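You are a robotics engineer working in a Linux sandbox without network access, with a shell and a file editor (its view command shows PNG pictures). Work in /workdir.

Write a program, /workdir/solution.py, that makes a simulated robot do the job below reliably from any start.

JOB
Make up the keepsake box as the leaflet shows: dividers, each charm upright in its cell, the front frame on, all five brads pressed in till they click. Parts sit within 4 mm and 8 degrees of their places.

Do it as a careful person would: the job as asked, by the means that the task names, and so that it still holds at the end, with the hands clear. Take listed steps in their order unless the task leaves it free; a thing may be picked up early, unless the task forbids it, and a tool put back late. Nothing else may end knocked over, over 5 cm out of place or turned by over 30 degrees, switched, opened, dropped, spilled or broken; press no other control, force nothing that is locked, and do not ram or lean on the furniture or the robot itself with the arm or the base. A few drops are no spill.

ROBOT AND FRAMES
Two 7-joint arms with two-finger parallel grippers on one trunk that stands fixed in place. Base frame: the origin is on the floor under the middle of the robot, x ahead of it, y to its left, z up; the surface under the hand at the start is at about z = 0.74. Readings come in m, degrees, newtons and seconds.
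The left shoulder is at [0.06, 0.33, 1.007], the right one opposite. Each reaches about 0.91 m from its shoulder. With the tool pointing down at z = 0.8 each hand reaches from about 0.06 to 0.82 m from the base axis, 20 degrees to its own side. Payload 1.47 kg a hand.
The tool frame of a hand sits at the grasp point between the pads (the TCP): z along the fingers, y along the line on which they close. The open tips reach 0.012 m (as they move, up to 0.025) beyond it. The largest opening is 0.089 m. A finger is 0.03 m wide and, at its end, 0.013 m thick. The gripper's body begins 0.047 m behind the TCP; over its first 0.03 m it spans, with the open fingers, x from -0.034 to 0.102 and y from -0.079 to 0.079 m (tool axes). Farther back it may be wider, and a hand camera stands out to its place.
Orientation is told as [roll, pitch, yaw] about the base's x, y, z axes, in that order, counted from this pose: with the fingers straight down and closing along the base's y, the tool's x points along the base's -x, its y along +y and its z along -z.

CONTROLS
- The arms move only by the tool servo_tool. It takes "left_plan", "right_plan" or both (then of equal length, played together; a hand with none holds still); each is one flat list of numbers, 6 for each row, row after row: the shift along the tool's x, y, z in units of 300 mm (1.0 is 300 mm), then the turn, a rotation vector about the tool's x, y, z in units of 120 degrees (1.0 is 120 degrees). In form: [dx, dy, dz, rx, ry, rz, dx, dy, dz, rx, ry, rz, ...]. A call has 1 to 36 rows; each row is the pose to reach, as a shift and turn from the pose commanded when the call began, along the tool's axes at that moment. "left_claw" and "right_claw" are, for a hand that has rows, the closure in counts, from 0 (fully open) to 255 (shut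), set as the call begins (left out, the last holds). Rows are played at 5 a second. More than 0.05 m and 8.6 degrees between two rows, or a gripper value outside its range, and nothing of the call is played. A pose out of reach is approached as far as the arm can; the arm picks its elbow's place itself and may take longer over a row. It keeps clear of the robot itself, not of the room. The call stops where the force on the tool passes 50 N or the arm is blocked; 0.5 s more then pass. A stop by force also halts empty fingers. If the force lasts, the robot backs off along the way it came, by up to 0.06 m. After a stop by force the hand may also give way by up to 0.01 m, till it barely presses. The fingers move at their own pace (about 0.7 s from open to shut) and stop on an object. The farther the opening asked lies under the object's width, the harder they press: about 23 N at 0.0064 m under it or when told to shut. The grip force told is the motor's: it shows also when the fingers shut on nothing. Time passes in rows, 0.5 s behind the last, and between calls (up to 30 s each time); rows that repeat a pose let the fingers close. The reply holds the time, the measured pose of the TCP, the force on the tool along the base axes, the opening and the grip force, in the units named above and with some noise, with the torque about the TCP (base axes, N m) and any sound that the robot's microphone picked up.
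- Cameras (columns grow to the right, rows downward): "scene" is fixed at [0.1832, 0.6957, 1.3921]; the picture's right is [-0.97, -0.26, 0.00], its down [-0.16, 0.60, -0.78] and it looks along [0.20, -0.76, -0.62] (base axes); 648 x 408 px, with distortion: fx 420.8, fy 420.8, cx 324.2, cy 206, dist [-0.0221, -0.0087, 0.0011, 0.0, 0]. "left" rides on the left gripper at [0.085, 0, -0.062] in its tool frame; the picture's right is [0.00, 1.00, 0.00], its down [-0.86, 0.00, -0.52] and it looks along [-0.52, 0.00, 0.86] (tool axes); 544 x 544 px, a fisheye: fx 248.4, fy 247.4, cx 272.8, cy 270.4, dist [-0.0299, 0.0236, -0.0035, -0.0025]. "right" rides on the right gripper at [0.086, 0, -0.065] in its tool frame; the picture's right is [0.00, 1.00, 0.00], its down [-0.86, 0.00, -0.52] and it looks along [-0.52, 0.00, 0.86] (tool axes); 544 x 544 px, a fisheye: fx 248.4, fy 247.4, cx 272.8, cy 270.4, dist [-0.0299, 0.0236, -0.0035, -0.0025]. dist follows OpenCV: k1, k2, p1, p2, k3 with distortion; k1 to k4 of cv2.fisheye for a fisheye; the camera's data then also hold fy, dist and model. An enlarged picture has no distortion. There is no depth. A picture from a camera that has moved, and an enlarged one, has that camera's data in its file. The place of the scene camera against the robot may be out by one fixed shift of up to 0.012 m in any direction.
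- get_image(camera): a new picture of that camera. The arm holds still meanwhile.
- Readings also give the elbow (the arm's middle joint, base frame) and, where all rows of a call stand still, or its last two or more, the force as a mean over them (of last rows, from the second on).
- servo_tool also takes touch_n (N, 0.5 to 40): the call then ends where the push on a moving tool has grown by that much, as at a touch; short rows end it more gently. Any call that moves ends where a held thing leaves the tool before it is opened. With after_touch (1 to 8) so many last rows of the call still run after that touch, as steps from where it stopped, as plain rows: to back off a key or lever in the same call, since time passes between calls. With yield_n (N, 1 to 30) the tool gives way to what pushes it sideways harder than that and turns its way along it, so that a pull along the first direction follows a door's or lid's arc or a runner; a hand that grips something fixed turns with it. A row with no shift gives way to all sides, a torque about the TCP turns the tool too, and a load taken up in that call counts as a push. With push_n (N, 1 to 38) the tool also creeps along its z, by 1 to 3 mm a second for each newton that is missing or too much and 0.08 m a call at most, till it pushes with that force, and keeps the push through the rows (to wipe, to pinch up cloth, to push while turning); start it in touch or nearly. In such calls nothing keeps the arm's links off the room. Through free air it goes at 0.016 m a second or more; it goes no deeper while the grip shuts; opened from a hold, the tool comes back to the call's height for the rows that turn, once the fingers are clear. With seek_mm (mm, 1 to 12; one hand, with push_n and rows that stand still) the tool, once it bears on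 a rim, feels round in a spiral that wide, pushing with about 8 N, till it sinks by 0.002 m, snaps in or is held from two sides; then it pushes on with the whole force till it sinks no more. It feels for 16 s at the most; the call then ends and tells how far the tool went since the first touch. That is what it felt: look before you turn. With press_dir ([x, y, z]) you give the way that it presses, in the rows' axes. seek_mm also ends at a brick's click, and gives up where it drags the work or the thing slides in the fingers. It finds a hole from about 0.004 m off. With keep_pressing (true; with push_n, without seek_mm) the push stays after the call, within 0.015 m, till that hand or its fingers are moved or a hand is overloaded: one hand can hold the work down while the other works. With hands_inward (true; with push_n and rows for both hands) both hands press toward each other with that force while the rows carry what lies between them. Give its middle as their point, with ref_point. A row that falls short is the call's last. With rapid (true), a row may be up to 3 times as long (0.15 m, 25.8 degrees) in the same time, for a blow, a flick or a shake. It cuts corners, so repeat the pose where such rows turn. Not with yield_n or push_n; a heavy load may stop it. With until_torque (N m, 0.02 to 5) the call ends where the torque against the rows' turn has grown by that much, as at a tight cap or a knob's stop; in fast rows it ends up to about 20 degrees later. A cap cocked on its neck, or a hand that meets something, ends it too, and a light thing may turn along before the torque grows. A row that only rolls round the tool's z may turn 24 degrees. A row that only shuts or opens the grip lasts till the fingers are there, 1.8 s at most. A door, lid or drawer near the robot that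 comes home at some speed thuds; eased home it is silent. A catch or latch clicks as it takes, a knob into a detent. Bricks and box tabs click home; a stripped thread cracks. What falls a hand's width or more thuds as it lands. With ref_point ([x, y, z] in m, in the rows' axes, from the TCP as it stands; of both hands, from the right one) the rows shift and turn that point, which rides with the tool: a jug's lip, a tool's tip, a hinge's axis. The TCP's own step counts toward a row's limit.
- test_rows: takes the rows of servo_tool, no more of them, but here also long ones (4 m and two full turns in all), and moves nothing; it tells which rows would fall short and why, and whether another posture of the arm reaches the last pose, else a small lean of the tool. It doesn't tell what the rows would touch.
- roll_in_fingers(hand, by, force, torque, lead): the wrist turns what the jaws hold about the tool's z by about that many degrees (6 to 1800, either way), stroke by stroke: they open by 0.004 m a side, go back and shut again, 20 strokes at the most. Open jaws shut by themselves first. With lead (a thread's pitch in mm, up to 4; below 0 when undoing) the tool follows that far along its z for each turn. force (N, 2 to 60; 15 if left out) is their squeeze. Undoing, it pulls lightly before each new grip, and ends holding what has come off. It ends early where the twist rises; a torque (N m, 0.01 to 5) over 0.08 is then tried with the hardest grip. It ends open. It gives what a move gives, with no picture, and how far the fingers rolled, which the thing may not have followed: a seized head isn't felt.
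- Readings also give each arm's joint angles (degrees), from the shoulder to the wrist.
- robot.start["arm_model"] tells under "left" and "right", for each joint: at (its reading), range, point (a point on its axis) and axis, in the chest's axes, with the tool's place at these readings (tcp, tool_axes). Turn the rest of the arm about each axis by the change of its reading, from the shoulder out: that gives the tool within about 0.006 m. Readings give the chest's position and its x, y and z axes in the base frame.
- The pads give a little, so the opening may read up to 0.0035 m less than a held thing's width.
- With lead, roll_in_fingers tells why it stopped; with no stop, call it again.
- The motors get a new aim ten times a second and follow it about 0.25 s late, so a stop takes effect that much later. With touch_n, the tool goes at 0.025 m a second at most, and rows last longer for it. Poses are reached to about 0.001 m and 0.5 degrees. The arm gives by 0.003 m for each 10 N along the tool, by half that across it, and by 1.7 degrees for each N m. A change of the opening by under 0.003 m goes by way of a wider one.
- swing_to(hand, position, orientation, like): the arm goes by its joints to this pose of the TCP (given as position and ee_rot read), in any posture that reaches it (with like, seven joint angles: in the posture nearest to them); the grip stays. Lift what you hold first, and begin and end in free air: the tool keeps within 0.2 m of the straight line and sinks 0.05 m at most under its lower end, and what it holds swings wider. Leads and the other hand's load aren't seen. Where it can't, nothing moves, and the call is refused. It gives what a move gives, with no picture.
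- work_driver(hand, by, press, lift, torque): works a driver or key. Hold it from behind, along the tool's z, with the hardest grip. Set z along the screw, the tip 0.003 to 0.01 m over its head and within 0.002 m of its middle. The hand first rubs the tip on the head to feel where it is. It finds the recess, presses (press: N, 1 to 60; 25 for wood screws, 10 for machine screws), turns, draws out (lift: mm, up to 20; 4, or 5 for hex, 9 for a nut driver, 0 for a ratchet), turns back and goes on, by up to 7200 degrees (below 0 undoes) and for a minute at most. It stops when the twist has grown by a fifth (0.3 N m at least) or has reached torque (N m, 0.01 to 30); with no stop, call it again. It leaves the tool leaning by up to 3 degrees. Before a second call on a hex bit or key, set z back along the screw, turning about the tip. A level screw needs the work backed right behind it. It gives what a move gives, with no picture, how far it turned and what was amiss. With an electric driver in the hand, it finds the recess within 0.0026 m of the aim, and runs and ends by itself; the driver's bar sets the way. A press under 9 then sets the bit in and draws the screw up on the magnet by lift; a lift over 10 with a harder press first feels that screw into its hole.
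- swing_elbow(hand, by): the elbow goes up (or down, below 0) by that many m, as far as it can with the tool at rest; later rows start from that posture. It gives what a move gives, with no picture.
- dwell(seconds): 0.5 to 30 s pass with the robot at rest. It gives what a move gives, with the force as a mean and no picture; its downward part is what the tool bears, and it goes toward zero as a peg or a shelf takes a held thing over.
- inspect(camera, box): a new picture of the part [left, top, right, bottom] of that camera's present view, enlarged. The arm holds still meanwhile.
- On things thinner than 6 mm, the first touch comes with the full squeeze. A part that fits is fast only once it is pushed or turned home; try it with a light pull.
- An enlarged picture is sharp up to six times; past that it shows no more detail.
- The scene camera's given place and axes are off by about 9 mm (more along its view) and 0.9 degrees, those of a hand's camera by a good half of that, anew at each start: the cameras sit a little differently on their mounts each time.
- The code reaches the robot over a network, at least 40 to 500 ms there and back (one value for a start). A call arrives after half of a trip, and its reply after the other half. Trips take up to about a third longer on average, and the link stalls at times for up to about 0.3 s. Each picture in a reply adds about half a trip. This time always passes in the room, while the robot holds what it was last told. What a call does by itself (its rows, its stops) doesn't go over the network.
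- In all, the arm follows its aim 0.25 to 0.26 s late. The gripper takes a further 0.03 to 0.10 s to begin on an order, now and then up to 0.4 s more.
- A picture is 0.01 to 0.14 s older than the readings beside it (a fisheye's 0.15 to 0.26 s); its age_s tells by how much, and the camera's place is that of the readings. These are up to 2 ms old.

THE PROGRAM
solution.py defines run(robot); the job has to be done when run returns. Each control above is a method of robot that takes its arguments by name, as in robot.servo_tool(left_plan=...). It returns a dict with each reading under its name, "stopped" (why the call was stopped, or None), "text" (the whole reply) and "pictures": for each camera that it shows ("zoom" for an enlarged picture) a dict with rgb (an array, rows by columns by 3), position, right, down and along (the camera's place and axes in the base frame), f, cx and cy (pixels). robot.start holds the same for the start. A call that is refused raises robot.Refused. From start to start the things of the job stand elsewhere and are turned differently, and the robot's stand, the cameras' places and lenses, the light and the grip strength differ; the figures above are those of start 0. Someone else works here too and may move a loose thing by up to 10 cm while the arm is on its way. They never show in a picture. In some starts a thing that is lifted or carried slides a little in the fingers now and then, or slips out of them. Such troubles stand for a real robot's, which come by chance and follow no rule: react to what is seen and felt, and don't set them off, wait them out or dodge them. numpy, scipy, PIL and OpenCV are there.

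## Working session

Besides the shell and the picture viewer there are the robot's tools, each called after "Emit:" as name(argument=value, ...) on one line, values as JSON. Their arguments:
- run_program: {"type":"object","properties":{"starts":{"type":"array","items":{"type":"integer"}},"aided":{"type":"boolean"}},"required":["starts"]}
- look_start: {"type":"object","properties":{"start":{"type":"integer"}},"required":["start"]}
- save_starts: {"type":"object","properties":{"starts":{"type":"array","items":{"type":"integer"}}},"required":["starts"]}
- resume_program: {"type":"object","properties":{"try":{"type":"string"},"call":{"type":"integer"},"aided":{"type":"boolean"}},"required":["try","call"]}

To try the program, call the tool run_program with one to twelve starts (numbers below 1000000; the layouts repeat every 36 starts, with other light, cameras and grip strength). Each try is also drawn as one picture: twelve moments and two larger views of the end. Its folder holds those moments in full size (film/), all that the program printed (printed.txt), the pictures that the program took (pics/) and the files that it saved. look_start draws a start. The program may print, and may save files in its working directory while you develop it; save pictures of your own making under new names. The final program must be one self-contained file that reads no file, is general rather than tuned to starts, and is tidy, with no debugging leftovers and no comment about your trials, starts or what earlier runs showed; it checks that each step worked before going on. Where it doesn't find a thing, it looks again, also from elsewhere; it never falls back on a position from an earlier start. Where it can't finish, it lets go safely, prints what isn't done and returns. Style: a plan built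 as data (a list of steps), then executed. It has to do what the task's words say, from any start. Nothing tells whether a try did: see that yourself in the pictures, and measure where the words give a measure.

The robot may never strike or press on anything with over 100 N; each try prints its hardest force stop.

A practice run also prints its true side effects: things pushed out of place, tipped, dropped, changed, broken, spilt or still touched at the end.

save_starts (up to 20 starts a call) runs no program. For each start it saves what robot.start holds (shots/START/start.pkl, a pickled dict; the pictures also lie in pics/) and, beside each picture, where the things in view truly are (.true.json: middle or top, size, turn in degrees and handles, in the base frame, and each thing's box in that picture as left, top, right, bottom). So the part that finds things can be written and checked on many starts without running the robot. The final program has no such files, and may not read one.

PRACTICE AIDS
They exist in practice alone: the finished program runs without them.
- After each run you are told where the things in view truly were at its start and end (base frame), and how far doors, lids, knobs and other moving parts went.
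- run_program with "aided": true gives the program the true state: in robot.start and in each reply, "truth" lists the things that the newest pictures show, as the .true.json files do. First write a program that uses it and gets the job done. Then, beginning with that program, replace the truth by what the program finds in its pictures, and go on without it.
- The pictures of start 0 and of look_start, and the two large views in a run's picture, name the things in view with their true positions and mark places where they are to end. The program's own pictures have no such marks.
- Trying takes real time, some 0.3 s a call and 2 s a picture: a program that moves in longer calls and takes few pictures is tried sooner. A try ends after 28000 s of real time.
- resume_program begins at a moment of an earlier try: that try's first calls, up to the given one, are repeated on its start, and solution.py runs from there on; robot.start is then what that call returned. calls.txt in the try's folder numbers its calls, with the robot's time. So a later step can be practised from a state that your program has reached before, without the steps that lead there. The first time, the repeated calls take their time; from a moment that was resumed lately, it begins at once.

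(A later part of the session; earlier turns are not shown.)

```bash
cd /workdir; cat src/a_base.py src/b_camera.py src/c_arm.py src/d_hand.py
```

```text
"""Makes up the keepsake box: dividers, charms, front frame and brads, in the leaflet's order.

Lengths are in metres. Poses are 4 x 4 matrices in the base frame. A part's own frame has its origin in the middle of
its underside (a brad's: under its head) and, once the part is in the box, the box's axes: x toward the hanger, z up.
"""
import itertools
import re
from dataclasses import dataclass, field, replace
from functools import partial

import cv2
import numpy as np
from scipy.optimize import least_squares
from scipy.spatial import ConvexHull
from scipy.spatial.transform import Rotation

MM = 0.001
UP = np.array([0.0, 0.0, 1.0])


class Trouble(Exception):
    """An action did not work out; the step that it belongs to may be tried again."""


# ---------------------------------------------------------------------------------------------------------- geometry

def pose(position=(0, 0, 0), rotation=None):
    matrix = np.eye(4)
    matrix[:3, 3] = position
    if rotation is not None:
        matrix[:3, :3] = rotation
    return matrix


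def turn(axis, degrees):
    """The rotation about the named axis, as a pose."""
    return pose(rotation=Rotation.from_euler(axis, degrees, degrees=True).as_matrix())


def shift(x=0.0, y=0.0, z=0.0):
    return pose((x, y, z))


def nudge(vector):
    """The pose for a shift and a rotation vector (radians)."""
    return pose(vector[:3], Rotation.from_rotvec(vector[3:6]).as_matrix())


def inverse(matrix):
    return pose(-matrix[:3, :3].T @ matrix[:3, 3], matrix[:3, :3].T)


def apply(matrix, points):
    return np.asarray(points, float) @ matrix[:3, :3].T + matrix[:3, 3]


def unit(vectors):
    vectors = np.asarray(vectors, float)
    return vectors / np.maximum(np.linalg.norm(vectors, axis=-1, keepdims=True), 1e-12)


def gap(first, second):
    """How far two poses are apart: metres and degrees."""
    angle = Rotation.from_matrix(first[:3, :3].T @ second[:3, :3]).magnitude()
    return np.linalg.norm(first[:3, 3] - second[:3, 3]), np.degrees(angle)


def lean(matrix):
    """The angle in degrees between a pose's z axis and the vertical."""
    return np.degrees(np.arccos(np.clip(matrix[2, 2], -1, 1)))


def heading(matrix):
    return np.degrees(np.arctan2(matrix[1, 0] - matrix[0, 1], matrix[0, 0] + matrix[1, 1]))


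def between(first, second, share):
    rotation = Rotation.from_matrix(first[:3, :3].T @ second[:3, :3]).as_rotvec()
    return pose(first[:3, 3] + share * (second[:3, 3] - first[:3, 3]),
                first[:3, :3] @ Rotation.from_rotvec(share * rotation).as_matrix())


def raised(matrix, height):
    return shift(z=height) @ matrix


@dataclass
class Block:
    """A cuboid: the pose of its middle and its half sizes."""
    pose: np.ndarray
    half: np.ndarray

    def moved(self, matrix):
        return Block(matrix @ self.pose, self.half)

    def corners(self):
        return apply(self.pose, np.array(list(itertools.product((-1, 1), repeat=3))) * self.half)

    def distance(self, points):
        """The signed distance of points from the surface."""
        return self.distance_within(np.moveaxis((points - self.pose[:3, 3]) @ self.pose[:3, :3], -1, 0))

    def distance_within(self, coordinates):
        """The same for points given as the arrays of their x, y and z in the cuboid's own frame."""
        x, y, z = (np.abs(values) - float(half) for values, half in zip(coordinates, self.half))
        outside = np.sqrt(np.maximum(x, 0) ** 2 + np.maximum(y, 0) ** 2 + np.maximum(z, 0) ** 2)
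        return outside + np.minimum(np.maximum(np.maximum(x, y), z), 0)

    def hides(self, points, eye, margin=0.0):
        """Whether the cuboid, grown by the margin, lies between each point and the eye."""
        start = (points - self.pose[:3, 3]) @ self.pose[:3, :3]
        way = (eye - points) @ self.pose[:3, :3]
        way = np.where(np.abs(way) < 1e-9, 1e-9, way)
        near, far = (-self.half - margin - start) / way, (self.half + margin - start) / way
        enter, leave = np.minimum(near, far).max(axis=-1), np.maximum(near, far).min(axis=-1)
        return (enter < leave) & (leave > 0) & (enter < 1)


def block(x, y, z):
    """The cuboid with these ranges, given in millimetres."""
    ranges = np.sort(np.array([x, y, z], float), axis=1) * MM
    return Block(pose(ranges.mean(axis=1)), (ranges[:, 1] - ranges[:, 0]) / 2)


# ----------------------------------------------------------------------------------------------------------- pictures

def tones(rgb, white):
    """Colours as a log brightness and two log ratios that give the hue (their angle) and its depth (their length)."""
    logs = np.log(np.asarray(rgb, np.float32) / white.astype(np.float32) + 0.03)
    return logs @ np.array([[0.333, 0.333, 0.333], [0.816, -0.408, -0.408], [0, 0.707, -0.707]], np.float32).T


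class View:
    """A picture from a hand's camera, with the tool's pose and the camera's pose in the tool frame (its mount)."""

    def __init__(self, picture, tool, mount, white, blockers):
        self.picture, self.tool, self.white, self.blockers = picture, tool, white, blockers
        self.rgb = np.ascontiguousarray(picture["rgb"])
        self.focal = np.array([picture["f"], picture.get("fy", picture["f"])])
        self.centre = np.array([picture["cx"], picture["cy"]])
        self.fisheye = picture.get("model") == "fisheye"
        self.dist = picture.get("dist")
        self.size = np.array(self.rgb.shape[1::-1])
        self.remount(mount)

    def remount(self, mount):
        self.mount, self.pose = mount, self.tool @ mount
        self.eye = self.pose[:3, 3]

    def behind(self, solids):
        """The same view, in which these blocks hide things too."""
        cores = [Block(solid.pose, solid.half - 1.5 * MM) for solid in solids if solid.half.min() > 2 * MM]
        return View(self.picture, self.tool, self.mount, self.white, self.blockers + cores)

    def _bend(self, angle):
        return 1 + sum(k * angle ** (2 * n + 2) for n, k in enumerate(self.dist))

    def project(self, points):
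        local = (np.asarray(points, float) - self.eye) @ self.pose[:3, :3]
        side, depth = local[..., :2], local[..., 2:]
        if self.fisheye:
            radius = np.maximum(np.linalg.norm(side, axis=-1, keepdims=True), 1e-12)
            angle = np.arctan2(radius, depth)
            flat = side / radius * angle * self._bend(np.minimum(angle, 1.4))
        else:
            flat = side / np.maximum(depth, 1e-3)
        return flat * self.focal + self.centre

    def rays(self, pixels):
        flat = (np.asarray(pixels, float) - self.centre) / self.focal
        if self.fisheye:
            bent = angle = np.maximum(np.linalg.norm(flat, axis=-1, keepdims=True), 1e-12)
            for _ in range(6):
                angle = bent / self._bend(np.minimum(angle, 1.4))
            local = np.concatenate([flat / bent * np.sin(angle), np.cos(angle)], axis=-1)
        else:
            local = np.concatenate([flat, np.ones_like(flat[..., :1])], axis=-1)
        return unit(local) @ self.pose[:3, :3].T

    def on_level(self, pixels, height):
        """Where the pixels' rays meet the level plane at that height."""
        rays = self.rays(pixels)
        return self.eye + rays * (height - self.eye[2]) / np.minimum(rays[..., 2:], -1e-6)

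    def grain(self, points):
        """The size of a pixel at the points."""
        return np.linalg.norm(np.mean(points, axis=0) - self.eye) / self.focal[0]

    def shows(self, points, border=4):
        """Whether the points lie in the picture and are not behind the hand."""
        points = np.asarray(points, float)
        pixels = self.project(points)
        seen = ((pixels >= border) & (pixels < self.size - 1 - border)).all(axis=-1)
        if self.fisheye:
            seen &= np.linalg.norm(pixels - self.centre, axis=-1) < self.size.min() / 2 - 8 - border
        for blocker in self.blockers:
            seen &= ~blocker.hides(points, self.eye)
        return seen

    def sample(self, pixels, image=None):
        """The image's values at an (n, m, 2) array of pixels."""
        image = self.rgb if image is None else image
        return cv2.remap(image, np.asarray(pixels, np.float32), None, cv2.INTER_LINEAR,
                         borderMode=cv2.BORDER_REPLICATE).astype(np.float32)


class Chart:
    """A true-to-scale grid on the xy plane of a pose. Rows run against x and columns against y."""

    def __init__(self, plane, half, step):
        self.plane, self.step = plane, step
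        self.reach = np.round(np.broadcast_to(half, 2) / step).astype(int)
        self.shape = tuple(2 * self.reach + 1)
        self.points = self.point(np.stack(np.indices(self.shape), axis=-1))

    def point(self, cells):
        flat = (self.reach - np.asarray(cells, float)) * self.step
        return apply(self.plane, np.concatenate([flat, np.zeros_like(flat[..., :1])], axis=-1))

    def draw(self, view, image=None):
        return view.sample(view.project(self.points), image)


# --------------------------------------------------------------------------------------------------------------- arms

TOOL_DOWN = np.diag([-1.0, 1.0, -1.0, 1.0])
CAMERA = np.array([0.085, 0.0, -0.062])
CAMERA_AIM = unit([-0.36, 0.0, 0.93])
PICK_PLAY, PUT_PLAY = 8 * MM, 5 * MM
OPENINGS = np.array([0.0, 7.7, 18.7, 32.8, 46.9, 68.2, 88.8]) * MM
CLAW_COUNTS = np.array([251, 230, 200, 160, 120, 60, 0])
TIP_REACH = np.array([25.0, 25.2, 25.3, 24.7, 23.4, 19.4, 12.2]) * MM


def tip_reach(opening):
    """How far the fingertips reach beyond the TCP."""
    return float(np.interp(opening, OPENINGS, TIP_REACH))


def hand_blocks(opening):
    """The fingers, their links and the gripper's body, in the tool frame."""
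    inner, tip = opening / 2 / MM, tip_reach(opening) / MM
    blocks = [block((-34, 34), (-60, 60), (-150, -47))]
    for side in (-1, 1):
        blocks.append(block((-15, 15), (side * inner, side * (inner + 13)), (tip - 40, tip)))
        blocks.append(block((-19, 19), (side * inner, side * (inner + 35)), (-70, tip - 36)))
    return blocks


def hand_bulk(tool, opening):
    """The whole hand at a tool pose, with its camera and its wrist."""
    blocks = hand_blocks(opening) + [block((34, 108), (-24, 24), (-140, -42)), block((-55, 55), (-55, 55), (-300, -120))]
    return [solid.moved(tool) for solid in blocks]


def finger_balls(width, play=0.0):
    """Small balls (x, y, z, radius in the tool frame) on the room that the fingers sweep as they open by the play."""
    inner, outer, tip = width / 2 / MM, (width + play) / 2 / MM + 13, tip_reach(width) / MM
    return np.array([(x, side * y, tip - z, 0.5) for side in (-1, 1) for x in np.linspace(-14.5, 14.5, 7)
                     for y in np.linspace(inner + 0.5, outer - 0.5, 4) for z in (0.5, 8, 17, 28)
                     if z < 1 or abs(x) > 14 or y > outer - 1]) * MM


def body_balls(width):
    """Balls that enclose the fingers' links, the gripper's body, its camera and the wrist."""
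    inner, tip = width / 2 / MM, tip_reach(width) / MM
    balls = [(0, 0, -z, 50) for z in (100, 150, 200, 250)]
    balls += [(85, 0, -64, 24), (62, 0, -95, 22), (40, 0, -125, 22), (-50, 0, -135, 30)]
    for side in (-1, 1):
        balls += [(0, side * (inner + 15), tip - 52, 20), (0, side * 48, -78, 32)]
    return np.array(balls) * MM


def clearance(tools, balls, obstacles, enough=0.03):
    """For each tool pose, how far the balls that ride on it keep from the obstacles, as far as that is under enough."""
    tools = np.asarray(tools).reshape(-1, 4, 4)
    middle = (balls[:, :3].min(axis=0) + balls[:, :3].max(axis=0)) / 2
    reach = (np.linalg.norm(balls[:, :3] - middle, axis=1) + balls[:, 3]).max()
    middles = tools[:, :3, :3] @ middle + tools[:, :3, 3]
    centres = np.vstack([balls[:, :3].T, np.ones(len(balls))]).astype(np.float32)
    least = np.full(len(tools), enough)
    for obstacle in obstacles:
        near = (obstacle.distance(middles) < reach + least) & (least > -5 * MM)
        if near.any():
            local = (inverse(obstacle.pose) @ tools[near])[:, :3].transpose(1, 0, 2).astype(np.float32) @ centres
            least[near] = np.minimum(least[near], (obstacle.distance_within(local) - balls[:, 3]).min(axis=1))
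    return least


class Kinematics:
    """An arm's joints, for many postures at once."""

    def __init__(self, model, chest):
        self.zero, self.limits = np.radians(model["at"]), np.radians(model["range"])
        self.points = apply(chest, model["point"])
        self.axes = unit(model["axis"]) @ chest[:3, :3].T
        self.tool = chest @ pose(model["tcp"], Rotation.from_matrix(np.array(model["tool_axes"]).T).as_matrix())
        self.shoulder = self.points[0]
        self.screws = np.zeros((7, 4, 4))
        self.screws[:, :3, :3] = np.cross(np.eye(3), self.axes[:, None])
        self.screws[:, :3, 3] = np.cross(self.points, self.axes)

    def forward(self, joints):
        """The tool's poses, and each joint's point and axis."""
        angles = (joints - self.zero)[..., None, None]
        chain = np.eye(4) + np.sin(angles) * self.screws + (1 - np.cos(angles)) * (self.screws @ self.screws)
        for joint in range(1, 7):
            chain[:, joint] = chain[:, joint - 1] @ chain[:, joint]
        points, axes = ((chain[..., :3, :3] @ vectors[..., None])[..., 0] for vectors in (self.points, self.axes))
        return chain[:, -1] @ self.tool, points + chain[..., :3, 3], axes

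    def solve(self, targets):
        """Elbow-up postures for the tool poses, and how many degrees each keeps from a limit (below 0: no reach)."""
        targets = np.asarray(targets)
        wrist = targets[:, :3, 3] - 0.25 * targets[:, :3, 2] - self.shoulder
        joints = np.tile(np.radians([0.0, 10, 0, 115, 0, 55, 0]), (len(targets), 1))
        joints[:, 0] = np.arctan2(wrist[:, 1], wrist[:, 0]) * self.axes[0, 2]
        tool, _, axes = self.forward(joints)
        joints[:, 6] = np.arctan2((np.cross(tool[:, :3, 0], targets[:, :3, 0]) * axes[:, 6]).sum(axis=1),
                                  (tool[:, :3, 0] * targets[:, :3, 0]).sum(axis=1))
        ease = np.array([1, 1, 0.05, 1, 0.5, 1, 1])
        short = np.ones(len(targets), bool)
        for _ in range(16):
            tool, points, axes = self.forward(joints[short])
            twist = np.cross(tool[:, :3, :3], targets[short, :3, :3], axis=1).sum(axis=2) / 2
            error = np.concatenate([targets[short, :3, 3] - tool[:, :3, 3], 0.3 * twist], axis=1)
            slopes = np.concatenate([np.cross(axes, tool[:, None, :3, 3] - points), 0.3 * axes], axis=2)
            weighted = slopes * ease[:, None]
            system = weighted.transpose(0, 2, 1) @ slopes + 2e-4 * np.eye(6)
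            step = (weighted @ np.linalg.solve(system, error[..., None]))[..., 0]
            joints[short] += step * np.minimum(1, 0.35 / np.maximum(np.abs(step).max(axis=1, keepdims=True), 1e-9))
            short[short] = np.linalg.norm(error, axis=1) > 0.5 * MM
            if not short.any():
                break
        joints[:, 6] = (joints[:, 6] + np.pi) % (2 * np.pi) - np.pi
        room = np.degrees(np.minimum(joints - self.limits[:, 0], self.limits[:, 1] - joints))
        room[:, 3] = np.minimum(room[:, 3], np.degrees(joints[:, 3]) - 35)
        room[:, 4] = 80 - np.degrees(np.abs(joints[:, 4]))
        return joints, np.where(short, -1.0, room.min(axis=1))


@dataclass
class Load:
    """What a hand holds: the part, its pose in the tool frame and the width that is gripped."""
    part: "Part"
    held: np.ndarray
    width: float


class Hand:
    """One arm with its gripper and camera. All hands share one dict of the newest readings."""

    def __init__(self, robot, name, readings):
        self.robot, self.name, self.readings = robot, name, readings
        chest = pose(readings["chest position"], Rotation.from_matrix(np.array(readings["chest axes"]).T).as_matrix())
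        self.arm = Kinematics(readings["arm_model"][name], chest)
        self.lens = readings["pictures"][name]
        axes = Rotation.from_matrix(np.array([self.lens[axis] for axis in ("right", "down", "along")]).T).as_matrix()
        self.mount = inverse(self.tool) @ pose(self.lens["position"], axes)
        self.white = np.full(3, 200.0)
        self.aim = self.tool
        self.claw = 0
        self.load = None
        self.sounds = []

    def read(self, what):
        return self.readings[f"{self.name}_{what}"]

    @property
    def tool(self):
        return pose(self.read("position")) @ turn("xyz", self.read("ee_rot")) @ TOOL_DOWN

    @property
    def joints(self):
        return np.radians(self.read("joint angles"))

    @property
    def opening(self):
        return self.read("width")

    def balls(self):
        """Balls in the tool frame that stand for the hand, at its present and its ordered opening, and for its load."""
        ordered = np.interp(self.claw, CLAW_COUNTS[::-1], OPENINGS[::-1]) if self.load is None else self.opening
        groups = [balls(width) for width in {self.opening, ordered} for balls in (finger_balls, body_balls)]
        if self.load is not None:
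            groups.append(self.load.part.shape.balls(self.load.held))
        return np.concatenate(groups)

    def bulk(self):
        """Blocks that stand for the hand and its load where they are now."""
        carried = [] if self.load is None else self.load.part.shape.blocks(self.tool @ self.load.held)
        return hand_bulk(self.tool, self.opening) + carried

    def call(self, control, **arguments):
        try:
            reply = getattr(self.robot, control)(**arguments)
        except self.robot.Refused as refusal:
            raise Trouble(f"{control} was refused: {refusal}") from None
        self.readings.update(reply)
        self.sounds += re.findall(r"\b(?:snap|pop)\b", reply["text"])
        return reply

    def play(self, poses, **options):
        """Goes through the poses, a row for each. Gives the last reply; its "stopped" tells of a stop."""
        for first in range(0, len(poses), 36):
            plan = []
            for target in poses[first:first + 36]:
                step = inverse(self.aim) @ target
                plan += [*(step[:3, 3] / 0.3), *(Rotation.from_matrix(step[:3, :3]).as_rotvec(degrees=True) / 120)]
            reply = self.call("servo_tool", **{f"{self.name}_plan": [float(value) for value in plan],
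                                               f"{self.name}_claw": self.claw}, **options)
            self.aim = self._commanded(poses[first:first + 36], reply["stopped"], "push_n" in options)
            if self.load is not None and self.opening < self.load.width / 2:
                raise Trouble(f"the {self.load.part.kind.name} slipped out of the fingers")
            if reply["stopped"]:
                break
        return reply

    def _commanded(self, poses, stopped, pushed):
        """The pose that the controller holds after a call, from which the next rows count."""
        aim, tool = poses[-1].copy(), self.tool
        if stopped and "measured" in stopped:
            aim = tool
        elif stopped:
            stretch = [between(a, b, share) for a, b in zip([self.aim, *poses], poses) for share in np.linspace(0, 1, 21)]
            aim = min(stretch, key=lambda option: np.linalg.norm(option[:3, 3] - tool[:3, 3]))
        elif pushed:
            aim[2, 3] = tool[2, 3]
        distance, angle = gap(aim, tool)
        return aim if distance < 6 * MM and angle < 2.5 else tool

    def rows_to(self, target, pace=0.03, start=None):
        start = self.aim if start is None else start
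        distance, angle = gap(start, target)
        count = int(max(1, np.ceil(distance / pace), np.ceil(angle / 7)))
        return [between(start, target, (row + 1) / count) for row in range(count)]

    def glide(self, target, pace=0.03, **options):
        """Goes to the pose on a straight line, by the pace each row."""
        return self.play(self.rows_to(target, pace) + [target], **options)

    def settle(self):
        """Lets the hand come to rest in free air. A small bob frees an arm that has stopped short."""
        self.play([raised(self.aim, 3 * MM), self.aim, self.aim])
        self.aim = self.tool

    def swing(self, target, joints):
        """Goes to the pose by the joints. Gives False if the robot finds no such way."""
        angles = Rotation.from_matrix((target @ TOOL_DOWN)[:3, :3]).as_euler("xyz", degrees=True)
        try:
            reply = self.call("swing_to", hand=self.name, position=target[:3, 3].tolist(), orientation=angles.tolist(),
                              like=np.degrees(joints).tolist())
        except Trouble:
            return False
        self.aim = self.tool if reply["stopped"] else target
        return True

    def set_opening(self, opening):
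        """Sets the opening that the fingers take with the next rows."""
        self.claw = 255 if opening <= 0 else int(round(np.interp(opening, OPENINGS, CLAW_COUNTS)))

    def grip(self, opening, rows=3):
        self.set_opening(opening)
        return self.play([self.aim] * rows)

    def view_of(self, picture):
        tool = self.tool
        return View(picture, tool, self.mount, self.white, [solid.moved(tool) for solid in hand_blocks(self.opening)])

    def look(self):
        return self.view_of(self.call("get_image", camera=self.name)["pictures"][self.name])

    def look_closely(self, points):
        """An enlarged picture of the part of the view that holds the points."""
        wide = self.view_of(self.lens)
        pixels = wide.project(points)
        low, high = pixels.min(axis=0), pixels.max(axis=0)
        half = np.clip((high - low).max() / 2 + 8, 45, 170)
        middle = np.clip((low + high) / 2, half + 20, wide.size - half - 20)
        box = [int(value) for value in (*(middle - half), *(middle + half))]
        return self.view_of(self.call("inspect", camera=self.name, box=box)["pictures"]["zoom"])
```

```bash
cd /workdir; cat src/e_shapes.py src/f3_kinds.py src/g_room.py
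```

```text
# ------------------------------------------------------------------------------------------------------------- shapes

class Solid:
    """A convex body, given by its corners."""

    def __init__(self, corners):
        self.corners = np.array(corners, float)
        self.hull = ConvexHull(self.corners)
        self.planes = np.unique(np.round(self.hull.equations, 6), axis=0)
        low, high = self.corners.min(axis=0), self.corners.max(axis=0)
        self.block = Block(pose((low + high) / 2), (high - low) / 2)

    def depth(self, points):
        """How deep the points lie inside; below 0 outside."""
        return -(points @ self.planes[:, :3].T + self.planes[:, 3]).max(axis=-1)

    def hides(self, points, eye):
        outside = points @ self.planes[:, :3].T + self.planes[:, 3]
        closing = (points - eye) @ self.planes[:, :3].T
        share = outside / np.where(np.abs(closing) < 1e-12, 1e-12, closing)
        enter = np.where(closing > 0, share, 0).max(axis=-1)
        return np.maximum(enter, 0) < np.where(closing < 0, share, 1).min(axis=-1)

    def edges(self, spacing):
        """Samples along the edges: the point, the edge's direction and the normals of the two faces that meet."""
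        hull, samples = self.hull, []
        for face, others in enumerate(hull.neighbors):
            for other in others[others > face]:
                first, second = hull.equations[[face, other], :3]
                if first @ second < 0.9999:
                    start, end = hull.points[np.intersect1d(hull.simplices[face], hull.simplices[other])]
                    count = max(int(np.ceil(np.linalg.norm(end - start) / spacing)), 4 * int(spacing > 2 * MM))
                    samples += [(start + (end - start) * (index + 0.5) / count, unit(end - start), first, second)
                                for index in range(count)]
        return np.array(samples)


def cuboid(x, y, z):
    return Solid(block(x, y, z).corners())


def lathe(profile, centre=(0, 0), sides=24):
    """A round body from (radius, height) pairs in millimetres."""
    angles = np.arange(sides) * 2 * np.pi / sides
    return Solid(np.array([(centre[0] + radius * np.cos(angle), centre[1] + radius * np.sin(angle), height)
                           for radius, height in profile for angle in angles]) * MM)


def ring(outer, inner, z):
    """Four bars round a window; the half sizes and heights are in millimetres."""
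    (x, y), (u, v) = outer, inner
    return [cuboid((side * u, side * x), (-y, y), z) for side in (-1, 1)] + [
        cuboid((-u, u), (side * v, side * y), z) for side in (-1, 1)]


class Pinch:
    """The ways to hold a part by one pair of faces: tool poses in its frame, by attitude and by spot on the pads.

    The faces are given by their middle, a turn whose y runs across them, their distance and their size, in
    millimetres. A hold has to cover the least share of what the best one covers."""

    def __init__(self, middle, across, width, size, tilts, least, cost=0.0, clear_of=()):
        self.width = width * MM
        spots = np.array([(x, 0, z) for x in np.linspace(-0.5, 0.5, 9) * size[0]
                          for z in np.linspace(-0.5, 0.5, 21) * size[1]]) * MM
        offsets = np.array([shift(aside * MM, 0, depth * MM) for aside in (0, -5, 5, -10, 10)
                            for depth in np.arange(1.5 - size[1] / 2, size[1] / 2 + 5, 1.5)])
        tips = np.array([turn("y", tilt) @ TOOL_DOWN @ turn("z", flip) for tilt in tilts for flip in (0, 180)])
        tips = tips[:, None] @ offsets
        on_pad = (spots - tips[:, :, None, :3, 3]) @ tips[:, :, :3, :3]
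        share = ((np.abs(on_pad[..., 0]) < 13.5 * MM) & (on_pad[..., 2] < -0.5 * MM)).mean(axis=-1)
        share /= share.max()
        self.tools = pose(np.array(middle) * MM) @ across @ tips @ shift(z=-tip_reach(self.width))
        room = clearance(self.tools, finger_balls(self.width, PICK_PLAY), [solid.block for solid in clear_of])
        excess = 15 * np.abs(offsets[:, 0, 3]) + 100 * np.maximum(offsets[:, 2, 3] - size[1] / 2 * MM, 0)
        self.costs = np.where((share >= least) & (room.reshape(share.shape) > 1 * MM),
                              cost + 1.5 * (1 - share) + excess, np.inf)


@dataclass
class Shape:
    """What a kind of part looks like and how it is handled."""
    solids: list
    pinches: list = ()
    turns: int = 1                  # it looks the same after so many even turns about its z
    rests: list = (np.eye(4),)      # the attitudes in which it lies still
    stances: list = (np.eye(4),)    # those in which it can be let go on the mat
    offers: list = ()               # those in which it can go from hand to hand
    giving: list = ()               # the pinches that then leave room for the other hand
    drop: float = 0.0               # how far above its place it may be let go
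    slack: float = 2 * MM           # how far short of its place it has passed all that it could catch on
    wobble: float = 15.0            # how far it may lean, in degrees, where it lies on an edge
    trimmings: list = ()            # further solids, which only hide things
    slides: list = ()               # moves after which it looks nearly the same
    ends: list = ()                 # points near its ends, each with whether it lies inside
    flip: np.ndarray = None         # a half turn after which only its markings tell a difference
    notches: list = ()              # points on its faces, each with whether a notch is cut there
    likeness_turns: int = 2
    holes: np.ndarray = field(default_factory=lambda: np.zeros((0, 3)))
    hole_radius: float = 0.0

    def __post_init__(self):
        self.corners = np.concatenate([solid.corners for solid in self.solids])
        self.middle = (self.corners.min(axis=0) + self.corners.max(axis=0)) / 2
        self.radius = np.linalg.norm(self.corners - self.middle, axis=1).max()
        self.small = self.radius < 0.05
        self.heart = np.average([solid.block.pose[:3, 3] for solid in self.solids], axis=0,
                                weights=[solid.hull.volume for solid in self.solids])
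        self.spins = np.array([turn("z", 360 * index / self.turns) for index in range(self.turns)])
        edges = []
        for solid in self.solids:
            samples = solid.edges(max(1.2 * MM, self.radius / 35))
            point, _, first, second = samples.transpose(1, 0, 2)
            probes = point + 0.1 * MM * np.array([first - second, second - first, first + second])
            buried = [(other.depth(probes) > 0).any(axis=0) for other in self.solids if other is not solid]
            edges.append(samples[~np.any(buried, axis=0)] if buried else samples)
        self.edges = np.concatenate(edges)
        self.outline = np.concatenate([self.edges[::max(1, len(self.edges) // 100), 0],
                                       self.corners[ConvexHull(self.corners).vertices]])

    def blocks(self, place):
        return [solid.block.moved(place) for solid in self.solids]

    def balls(self, place=np.eye(4)):
        return np.column_stack([apply(place, self.outline), np.zeros(len(self.outline))])

    def surroundings(self, place, margin):
        """Points that mark out the part, with a margin."""
        corners = apply(place, self.corners)
        return np.concatenate([corners + way * margin for way in (*np.eye(3)[:2], *-np.eye(3)[:2])])

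    def sits(self, place, seat, ease=1):
        """Whether no corner is farther from where the seat puts it than a part that is home can be, times the ease."""
        misses = np.abs([apply(place @ spin, self.corners) - apply(seat, self.corners) for spin in self.spins])
        return (misses.max(axis=1) < ease * np.array([3.5, 3.5, 3]) * MM).all(axis=1).any()

    def resting(self, attitude, point):
        """The pose in which the part has this attitude and lies on a level support, its middle over the point."""
        corners = apply(attitude, self.corners)
        return pose(point - [*apply(attitude, self.middle)[:2], corners[:, 2].min()]) @ attitude


# ------------------------------------------------------------------------------------------------------------ the kit

BY_Y, BY_X = turn("z", 0), turn("z", 90)
BOX_TOP, BOX_FLOOR, FRAME_SEAT, BRAD_SEAT = 21 * MM, 5 * MM, 17 * MM, 34 * MM
BOX_HALF = np.array([89, 101]) * MM
CELL_PITCH = np.array([49, 57]) * MM
HOLES = np.array([(82, 0), (82, 94), (82, -94), (-82, 94), (-82, -94)]) * MM
BOX_HOLES = np.column_stack([HOLES, np.full(5, BOX_TOP)])


def box_shape():
    solids = ring(BOX_HALF / MM, (75, 87), (0, 21)) + ring((75, 87), (71, 83), (0, 19))
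    return Shape(solids + [cuboid((-71, 71), (-83, 83), (0, 5))], holes=BOX_HOLES, hole_radius=2.3 * MM)


def divider_shape(length, notch, whole, notched, across):
    """A strip on edge: whole over one range of heights, notched over the other. It lies along x, turned by across."""
    stretches = [(-length / 2, -notch - 3), (3 - notch, notch - 3), (notch + 3, length / 2)]
    bars = [cuboid((-length / 2, length / 2), (-2.5, 2.5), whole)] + [cuboid(x, (-2.5, 2.5), notched) for x in stretches]
    spin = turn("z", across)
    by_faces = [Pinch(apply(spin, (share * length, 0, 9)), spin, 5, (30, 10), range(-30, 31, 10), 0.2, 3 * abs(share))
                for share in (0, -0.25, 0.25)]
    by_edges = [Pinch(apply(spin, (way * share * length, 0, 7)), spin @ turn("x", 90), 14, (30, 4), (-15, 0, 15), 0.5,
                      3 * abs(share - 0.32)) for share in (0.2, 0.32, 0.44) for way in (-1, 1)]
    marks = [(apply(spin, (way * notch, y, 7 + z * np.sign(np.mean(heights) - 7))) * MM, heights == notched)
             for way in (-1, 1) for heights in (whole, notched) for y, z in ((-2.5, 4.5), (2.5, 4.5), (0, 7))]
    rests = [spin @ turn("x", roll) @ inverse(spin) for roll in (0, 90, 45)]
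    return Shape([Solid(apply(spin, bar.corners)) for bar in bars], by_faces + by_edges, turns=2, rests=rests,
                 offers=rests[2:], giving=by_edges, drop=2 * MM, slack=5 * MM,
                 slides=[pose(apply(spin, (way * 6 * MM, 0, 0))) for way in (-1, 1)],
                 ends=[(apply(spin, (way * (length / 2 + beyond), 0, 7)) * MM, beyond < 0)
                       for way in (-1, 1) for beyond in (-4, 9)],
                 flip=shift(z=14 * MM) @ spin @ turn("x", 180) @ inverse(spin), notches=marks)


def charm_shape():
    plate, stem = cuboid((-20.8, 20.8), (-24.8, 24.8), (0, 3)), cuboid((-13.8, 13.8), (-13.8, 13.8), (3, 23.9))
    tilts = (0, -10, 10, -20, 20, -30, 30, -40, 40, -50, 50, -65, 65, -80, 80)
    pinches = [Pinch((0, 0, 13.5), across, 28, (28, 21), tilts, least=0.22, clear_of=[plate]) for across in (BY_Y, BY_X)]
    pinches += [Pinch((0, 0, 1.5), across, width, (30, 3), (120, 135, 150, 180, 210, 225, 240), least=0.4, cost=2)
                for across, width in ((BY_Y, 50), (BY_X, 42))]
    pinches += [Pinch(apply(spin, (0, rim / 2 - half, 1.5)), spin @ turn("x", 90), 3, (30, rim), range(-45, 46, 15),
                      least=0.5, cost=3, clear_of=[stem])
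                for angle, half, rim in ((0, 24.8, 11), (90, 20.8, 7), (180, 24.8, 11), (270, 20.8, 7))
                for spin in [turn("z", angle)]]
    stances = [np.eye(4)] + [turn(axis, sign * angle) for axis, angle in (("y", 108), ("x", 118)) for sign in (-1, 1)]
    return Shape([plate, stem], pinches, rests=[*stances, turn("x", 180)], stances=stances, drop=6 * MM,
                 offers=[turn(axis, angle) for axis in "xy" for angle in (-60, 60)], giving=pinches[2:4],
                 slack=7 * MM, flip=turn("z", 180), trimmings=[lathe([(12, 24), (12, 26)], sides=8)])


def frame_shape():
    solids = ring((93.7, 105.7), (70.1, 82.1), (4, 15.9)) + ring((93.7, 105.7), (89.8, 101.8), (0, 4))
    middles = [((side * 81.9, along, 10), BY_X) for side in (-1, 1) for along in (-28.5, 28.5)]
    middles += [((along, side * 93.9, 10), BY_Y) for side in (-1, 1) for along in (-24.5, 24.5)]
    pinches = [Pinch(middle, across, 23.8, (30, 12), range(-30, 31, 15), least=0.5) for middle, across in middles]
    return Shape(solids, pinches, drop=6 * MM, flip=turn("z", 180),
                 holes=np.column_stack([HOLES, np.full(5, 16 * MM)]), hole_radius=3 * MM)


BRAD_TILTS = (-10, -5, 5, 10, *range(-165, 181, 15))


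def brad_shape(head, pinches, turns):
    """A brad with this head, which is best held by these pinches; else by its pin, or by its head's thickness."""
    pin = lathe([(1.85, 0), (1.85, -17.3), (0.6, -18.9)], sides=12)
    rim = max(solid.corners[:, 1].max() for solid in head) / MM
    pinches = [*pinches, Pinch((0, 0, -12), BY_Y, 3.7, (1, 14), range(120, 241, 15), least=0.6, cost=1.5, clear_of=head),
               Pinch((0, -rim / 2, 5), turn("x", 90), 10, (8, rim), np.arange(0, 360 / turns, 15),
                     least=0.5, cost=3, clear_of=[pin])]
    return Shape([*head, pin], pinches, turns, rests=[np.eye(4), turn("x", 180), turn("x", 90)],
                 stances=[turn("x", 90)], drop=6 * MM, slides=[shift(z=8 * MM) @ turn("x", 180)], likeness_turns=turns)


def brass_shape():
    head = lathe([(9, 0), (9, 7.9), (6.3, 9.6), (3.1, 10.7), (0, 11)])
    return brad_shape([head], [Pinch((0, 0, 4.5), BY_Y, 18, (3, 9), BRAD_TILTS, least=0.55)], turns=24)


def flower_shape():
    petals = [lathe([(4.65, 0), (4.65, 8.2), (3.7, 9.4)], apply(turn("z", angle), (8.2, 0, 0))[:2], sides=12)
              for angle in range(0, 360, 60)]
    pinches = [Pinch((0, 0, 4.5), BY_Y, 23.8, (9, 9), BRAD_TILTS, least=0.5),
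               Pinch((0, 0, 4.5), BY_X, 26, (3, 9), BRAD_TILTS, least=0.6, cost=0.8)]
    return brad_shape([*petals, lathe([(8.5, 0.3), (8.5, 9), (3.5, 11)], sides=12)], pinches, turns=6)


BOX, CHARM, FRAME, BRASS, FLOWER = box_shape(), charm_shape(), frame_shape(), brass_shape(), flower_shape()
LONG = divider_shape(173, 28.5, whole=(0, 7), notched=(7, 14), across=90)
SHORT = divider_shape(149, 24.5, whole=(7, 14), notched=(0, 7), across=0)
STRIP = Shape([cuboid((-12, 12), (-106, 106), (0, 22))], turns=2, wobble=0, slides=[shift(y=-6 * MM), shift(y=6 * MM)])


PLYWOOD = [Colour(36, 9, (0.3, 0.63), (-4, -0.5)), Colour(42, 7, (0.205, 0.48), (-0.95, 1))]
GOLD, GLARE = Colour(47, 6.5, (0.54, 2)), Colour(57, 9, (0.25, 2), (-0.3, 1))
LONG_DIVIDER = Kind("long divider", LONG, PLYWOOD, markings=notch_likeness)
SHORT_DIVIDER = Kind("short divider", SHORT, PLYWOOD, markings=notch_likeness)
FRONT_FRAME = Kind("front frame", FRAME, [Colour(24, 9, (0.16, 0.55))], markings=holes_likeness, clarity=0.84)
BRAD_STRIP = Kind("brad strip", STRIP, [Colour(38, 5.5, (0.26, 0.54))])
BRASS_BRAD = Kind("brass brad", BRASS, [GOLD, GLARE], clicks=True)
FLOWER_BRAD = Kind("flower brad", FLOWER, [Colour(0, 13, (0.3, 2))], [GOLD, GLARE], clicks=True)
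ICONS = """
|             |   .:+*+:.   |             |   :...:     |             |     :+.     |     +:+.    |     ...     |             |
|   .     .   |  .+#####+.  |             |   ++:++.    | .*#*.  +#*: |    .+*+     |    + : +    |     . .     |  .....      |
|     . ..    |  +*******+  |             |  .+***+.    |.####* *####:|   .+###+    |    .: .:    |  .  . .. .  | .+***+..... |
|    : + :.   | .*********. |         ++*.|  .+****.    |+#####*#####*|  .+#####+   |     .*:     |    .: :.    |:**********+:|
|   .  .  .   | .*********. |:*+.    +#**:|  .+****.    |+###########*|  :*******.  |      *      |   . + * ..  |+***********+|
|     :*:  .  | .****#****. | :###**###*  |   :***+.    |.###########:|  +#######:  |      *      |...:++*++:...|+****##*#***+|
|.:+:.*#*.:+:.| .*#######*. |  :##:**+#:  |   :****::.  | :#########* |  :*******:  |      +      |.    *#*    .|+****#*+*#**+|
|  .  :*:     |  :*#####*:  |   :##++##   |  .*******:  |  :#######*  |  :+******:  |      +      |...:++*++:...|+******+*#**+|
|   .  .  .   |   :*###*:.  |    .*###:   |  :******#:  |   :#####+   |  +*##**#*:  |      +      |  .. * + .   |+****#***#**+|
|   .: + :    |   .++:++.   |      ..     |  :******#:  |    :###+    |  +*##**#*:  |      +      |    .: :.    |+*****###***+|
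|    .. .     |    :++*:    |             |  .*****##:  |     :#+     |  :*******:  |     .*      |  . .. .  .  |:***********+|
|   .     .   |    .***.    |             |  .+*****+.  |      +      | .+*****#*:  |     *#      |     . .     | ............|
|             |    .+*+.    |             |   .+**+:.   |             | .********+  |     :+      |     ...     |             |
"""
WHITE, BLACK = 1, -1


def charm(index, name, colour, ink):
    icon = np.array([[" .:+*#".index(mark) for mark in line.split("|")[index + 1]] for line in ICONS.strip().splitlines()])
    either_way_up = np.array_equal(icon, icon[::-1, ::-1])
    shape = replace(CHARM, turns=2) if either_way_up else CHARM
    return Kind(f"{name} charm", shape, [colour], markings=partial(icon_likeness, ink * icon))


CHARMS = [charm(index, *looks) for index, looks in enumerate([
    ("snowflake", Colour(-140, 18, (0.22, 2)), WHITE), ("balloon", Colour(49, 8, (0.5, 2)), BLACK),
    ("bird", Colour(100, 26, (0.18, 2)), WHITE), ("cat", Colour(-16, 16, (0.17, 0.5)), BLACK),
    ("heart", Colour(3, 11, (0.42, 2)), WHITE), ("birdcage", Colour(44, 11, (0.125, 0.34)), BLACK),
    ("key", Colour(179, 20, (0.2, 2)), WHITE), ("flower", Colour(-76, 32, (0.15, 2)), WHITE),
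    ("camera", Colour(30, 7.5, (0.57, 2)), BLACK)])]


# ------------------------------------------------------------------------------------------------------ getting about

ATTITUDES = np.array([turn("z", way) @ turn("y", tilt) @ turn("z", yaw - way) @ TOOL_DOWN for tilt in (0, 14, 28, 40)
                      for way in (range(0, 360, 45) if tilt else [0]) for yaw in range(0, 360, 30)])

# Round the box: the table, the wall, the mat with its less certain border, the dividers' stands.
FURNITURE = [block((-240, 360), (-1500, 600), (-60, -9)), block((350, 500), (-1500, 1500), (-60, 1500)),
             block((-203, 105), (-353, 353), (-9, 0)),
             *(bar.block.moved(shift(x=-0.049)) for bar in ring((162, 361), (154, 353), (-9, 0))),
             *(block((x - 6, x + 6), (y - 7, y + 7), (0, 10)) for x in (-139, -181) for y in (-290, -180, -53, 53))]

# The leaflet, which leans behind the box: about where the middle of its foot is, its bulk, and all the room it may take.
LEAFLET_FOOT = shift(0.147, 0.02, -0.009) @ turn("y", 28)
LEAFLET, LEAFLET_ROOM = block((-4, 60), (-215, 215), (0, 305)), block((-13, 60), (-260, 260), (-7, 305))


def slant(tools):
    """The angle in degrees between the fingers and straight down."""
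    return np.degrees(np.arccos(np.clip(-tools[..., 2, 2], -1, 1)))


def viewpoint(hand, point, distance, obstacles, earlier=(), leaning=False):
    """The cost and the tool pose of the handiest look at the point from a side that the earlier tool poses lack."""
    tools = ATTITUDES.copy()
    tools[:, :3, 3] = point - tools[:, :3, :3] @ (CAMERA + CAMERA_AIM * distance)
    joints, margin = hand.arm.solve(tools)
    steepness = np.degrees(np.arccos(-(tools[:, :3, :3] @ CAMERA_AIM)[:, 2]))
    cost = np.abs(joints - hand.joints).max(axis=1) / 4 + ((steepness - 22) / 22) ** 2
    cost += (slant(tools) / 40) ** 2 * (not leaning) + np.maximum(0, 1 - margin / 20)
    for other in earlier:
        apart = np.degrees(np.arccos(np.clip((tools[:, :3, :3] * other[:3, :3]).sum(axis=1), -1, 1)))
        cost += 3 * np.maximum(0, 1 - apart[:, 0] / 80) + 4 * leaning * np.maximum(0, 1 - apart[:, 2] / 40)
    free = (margin > 4) & (clearance(tools, hand.balls(), obstacles) > 0.02)
    cost = np.where(free, cost, np.inf)
    return cost.min(), tools[cost.argmin()]


def joint_way(arm, first, last):
    shares = np.linspace(0, 1, 41)
    return shares, arm.forward(first + shares[:, None] * (last - first))[0]


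def stays_clear(poses, balls, obstacles, margin):
    """Whether a way keeps the margin; near its ends it need keep no more than the ends do."""
    room = clearance(poses, balls, obstacles, margin)
    needed = np.interp(np.linspace(0, 1, len(poses)), (0, 0.2, 0.8, 1), (room[0], margin, margin, room[-1]))
    return (room >= needed - 2 * MM).all()


def route(arm, start, goal, balls, obstacles, margin):
    """Rows that lead from one tool pose to another, in reach and clear of the obstacles; None if there are none."""
    shares, poses = joint_way(arm, *arm.solve([start, goal])[0])
    for end, index, weight in ((start, 0, 1 - shares), (goal, -1, shares)):
        error = Rotation.from_matrix(end[:3, :3] @ poses[index, :3, :3].T).as_rotvec()
        poses[:, :3, :3] = Rotation.from_rotvec(weight[:, None] * error).as_matrix() @ poses[:, :3, :3]
    flat = np.array([start[:2, 3], goal[:2, 3]]) - arm.shoulder[:2]
    radius = np.interp(shares, (0, 1), np.linalg.norm(flat, axis=1))
    bearing = np.interp(shares, (0, 1), np.arctan2(flat[:, 1], flat[:, 0]))
    height = np.interp(shares, (0, 1), (start[2, 3], goal[2, 3]))
    bulge = np.minimum(1, 6 * np.minimum(shares, 1 - shares))
    detours = itertools.product((0, 0.03, 0.07, 0.12, 0.2, -0.04, -0.1), (0, 0.015, 0.04, 0.08, 0.15))
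    for inward, lift in sorted(detours, key=lambda detour: abs(detour[0]) + 3 * detour[1]):
        poses[:, 0, 3] = arm.shoulder[0] + (radius - inward * bulge) * np.cos(bearing)
        poses[:, 1, 3] = arm.shoulder[1] + (radius - inward * bulge) * np.sin(bearing)
        poses[:, 2, 3] = height + lift * bulge
        if stays_clear(poses, balls, obstacles, margin) and (arm.solve(poses[3:-3:2])[1] > 0).all():
            return paced(poses)
    return None


def paced(poses, pace=0.038, turn_pace=7.8):
    """The same way in rows of even effort."""
    steps = [gap(a, b) for a, b in zip(poses, poses[1:])]
    effort = np.cumsum([0] + [max(distance / pace, angle / turn_pace, 1e-6) for distance, angle in steps])
    places = np.interp(np.linspace(0, effort[-1], int(effort[-1]) + 2)[1:], effort, np.arange(len(poses)))
    return [between(poses[int(place)], poses[min(int(place) + 1, len(poses) - 1)], place % 1) for place in places]


def way_round(arm, start, goal, balls, obstacles):
    """The rows of a route; where none leads straight there, of two that meet at a point beside one of the ends."""
    leg = partial(route, arm, balls=balls, obstacles=obstacles, margin=0.012)
    rows = leg(start, goal)
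    asides = [shift(x=-0.12), shift(y=-0.1), shift(y=0.1), shift(z=0.1)]
    for point in [point for end in (goal, start) for point in (end @ shift(z=-0.1), *(aside @ end for aside in asides))]:
        if rows is None and arm.solve([point])[1][0] > 3 and clearance([point], balls, obstacles)[0] > 0.012:
            first, second = leg(start, point), leg(point, goal)
            rows = first and second and first + second
    if rows is None:
        raise Trouble("there is no clear way for the arm")
    return rows


def travel(hand, goal, obstacles):
    """Takes the hand, and what it holds, to a tool pose through free air."""
    balls = hand.balls()
    joints = hand.arm.solve([goal])[0][0]
    far = np.abs(joints - hand.joints).max() > np.radians(15)
    free = far and hand.load is None and stays_clear(joint_way(hand.arm, hand.joints, joints)[1], balls, obstacles, 0.03)
    if not (free and hand.swing(goal, joints)):
        hand.play(way_round(hand.arm, hand.aim, goal, balls, obstacles))
    if not hand.readings["stopped"]:
        hand.settle()
    distance, angle = gap(hand.tool, goal)
    if distance > 6 * MM or angle > 3:
        raise Trouble(f"the {hand.name} hand did not get to where it was sent ({hand.readings['stopped']})")
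```

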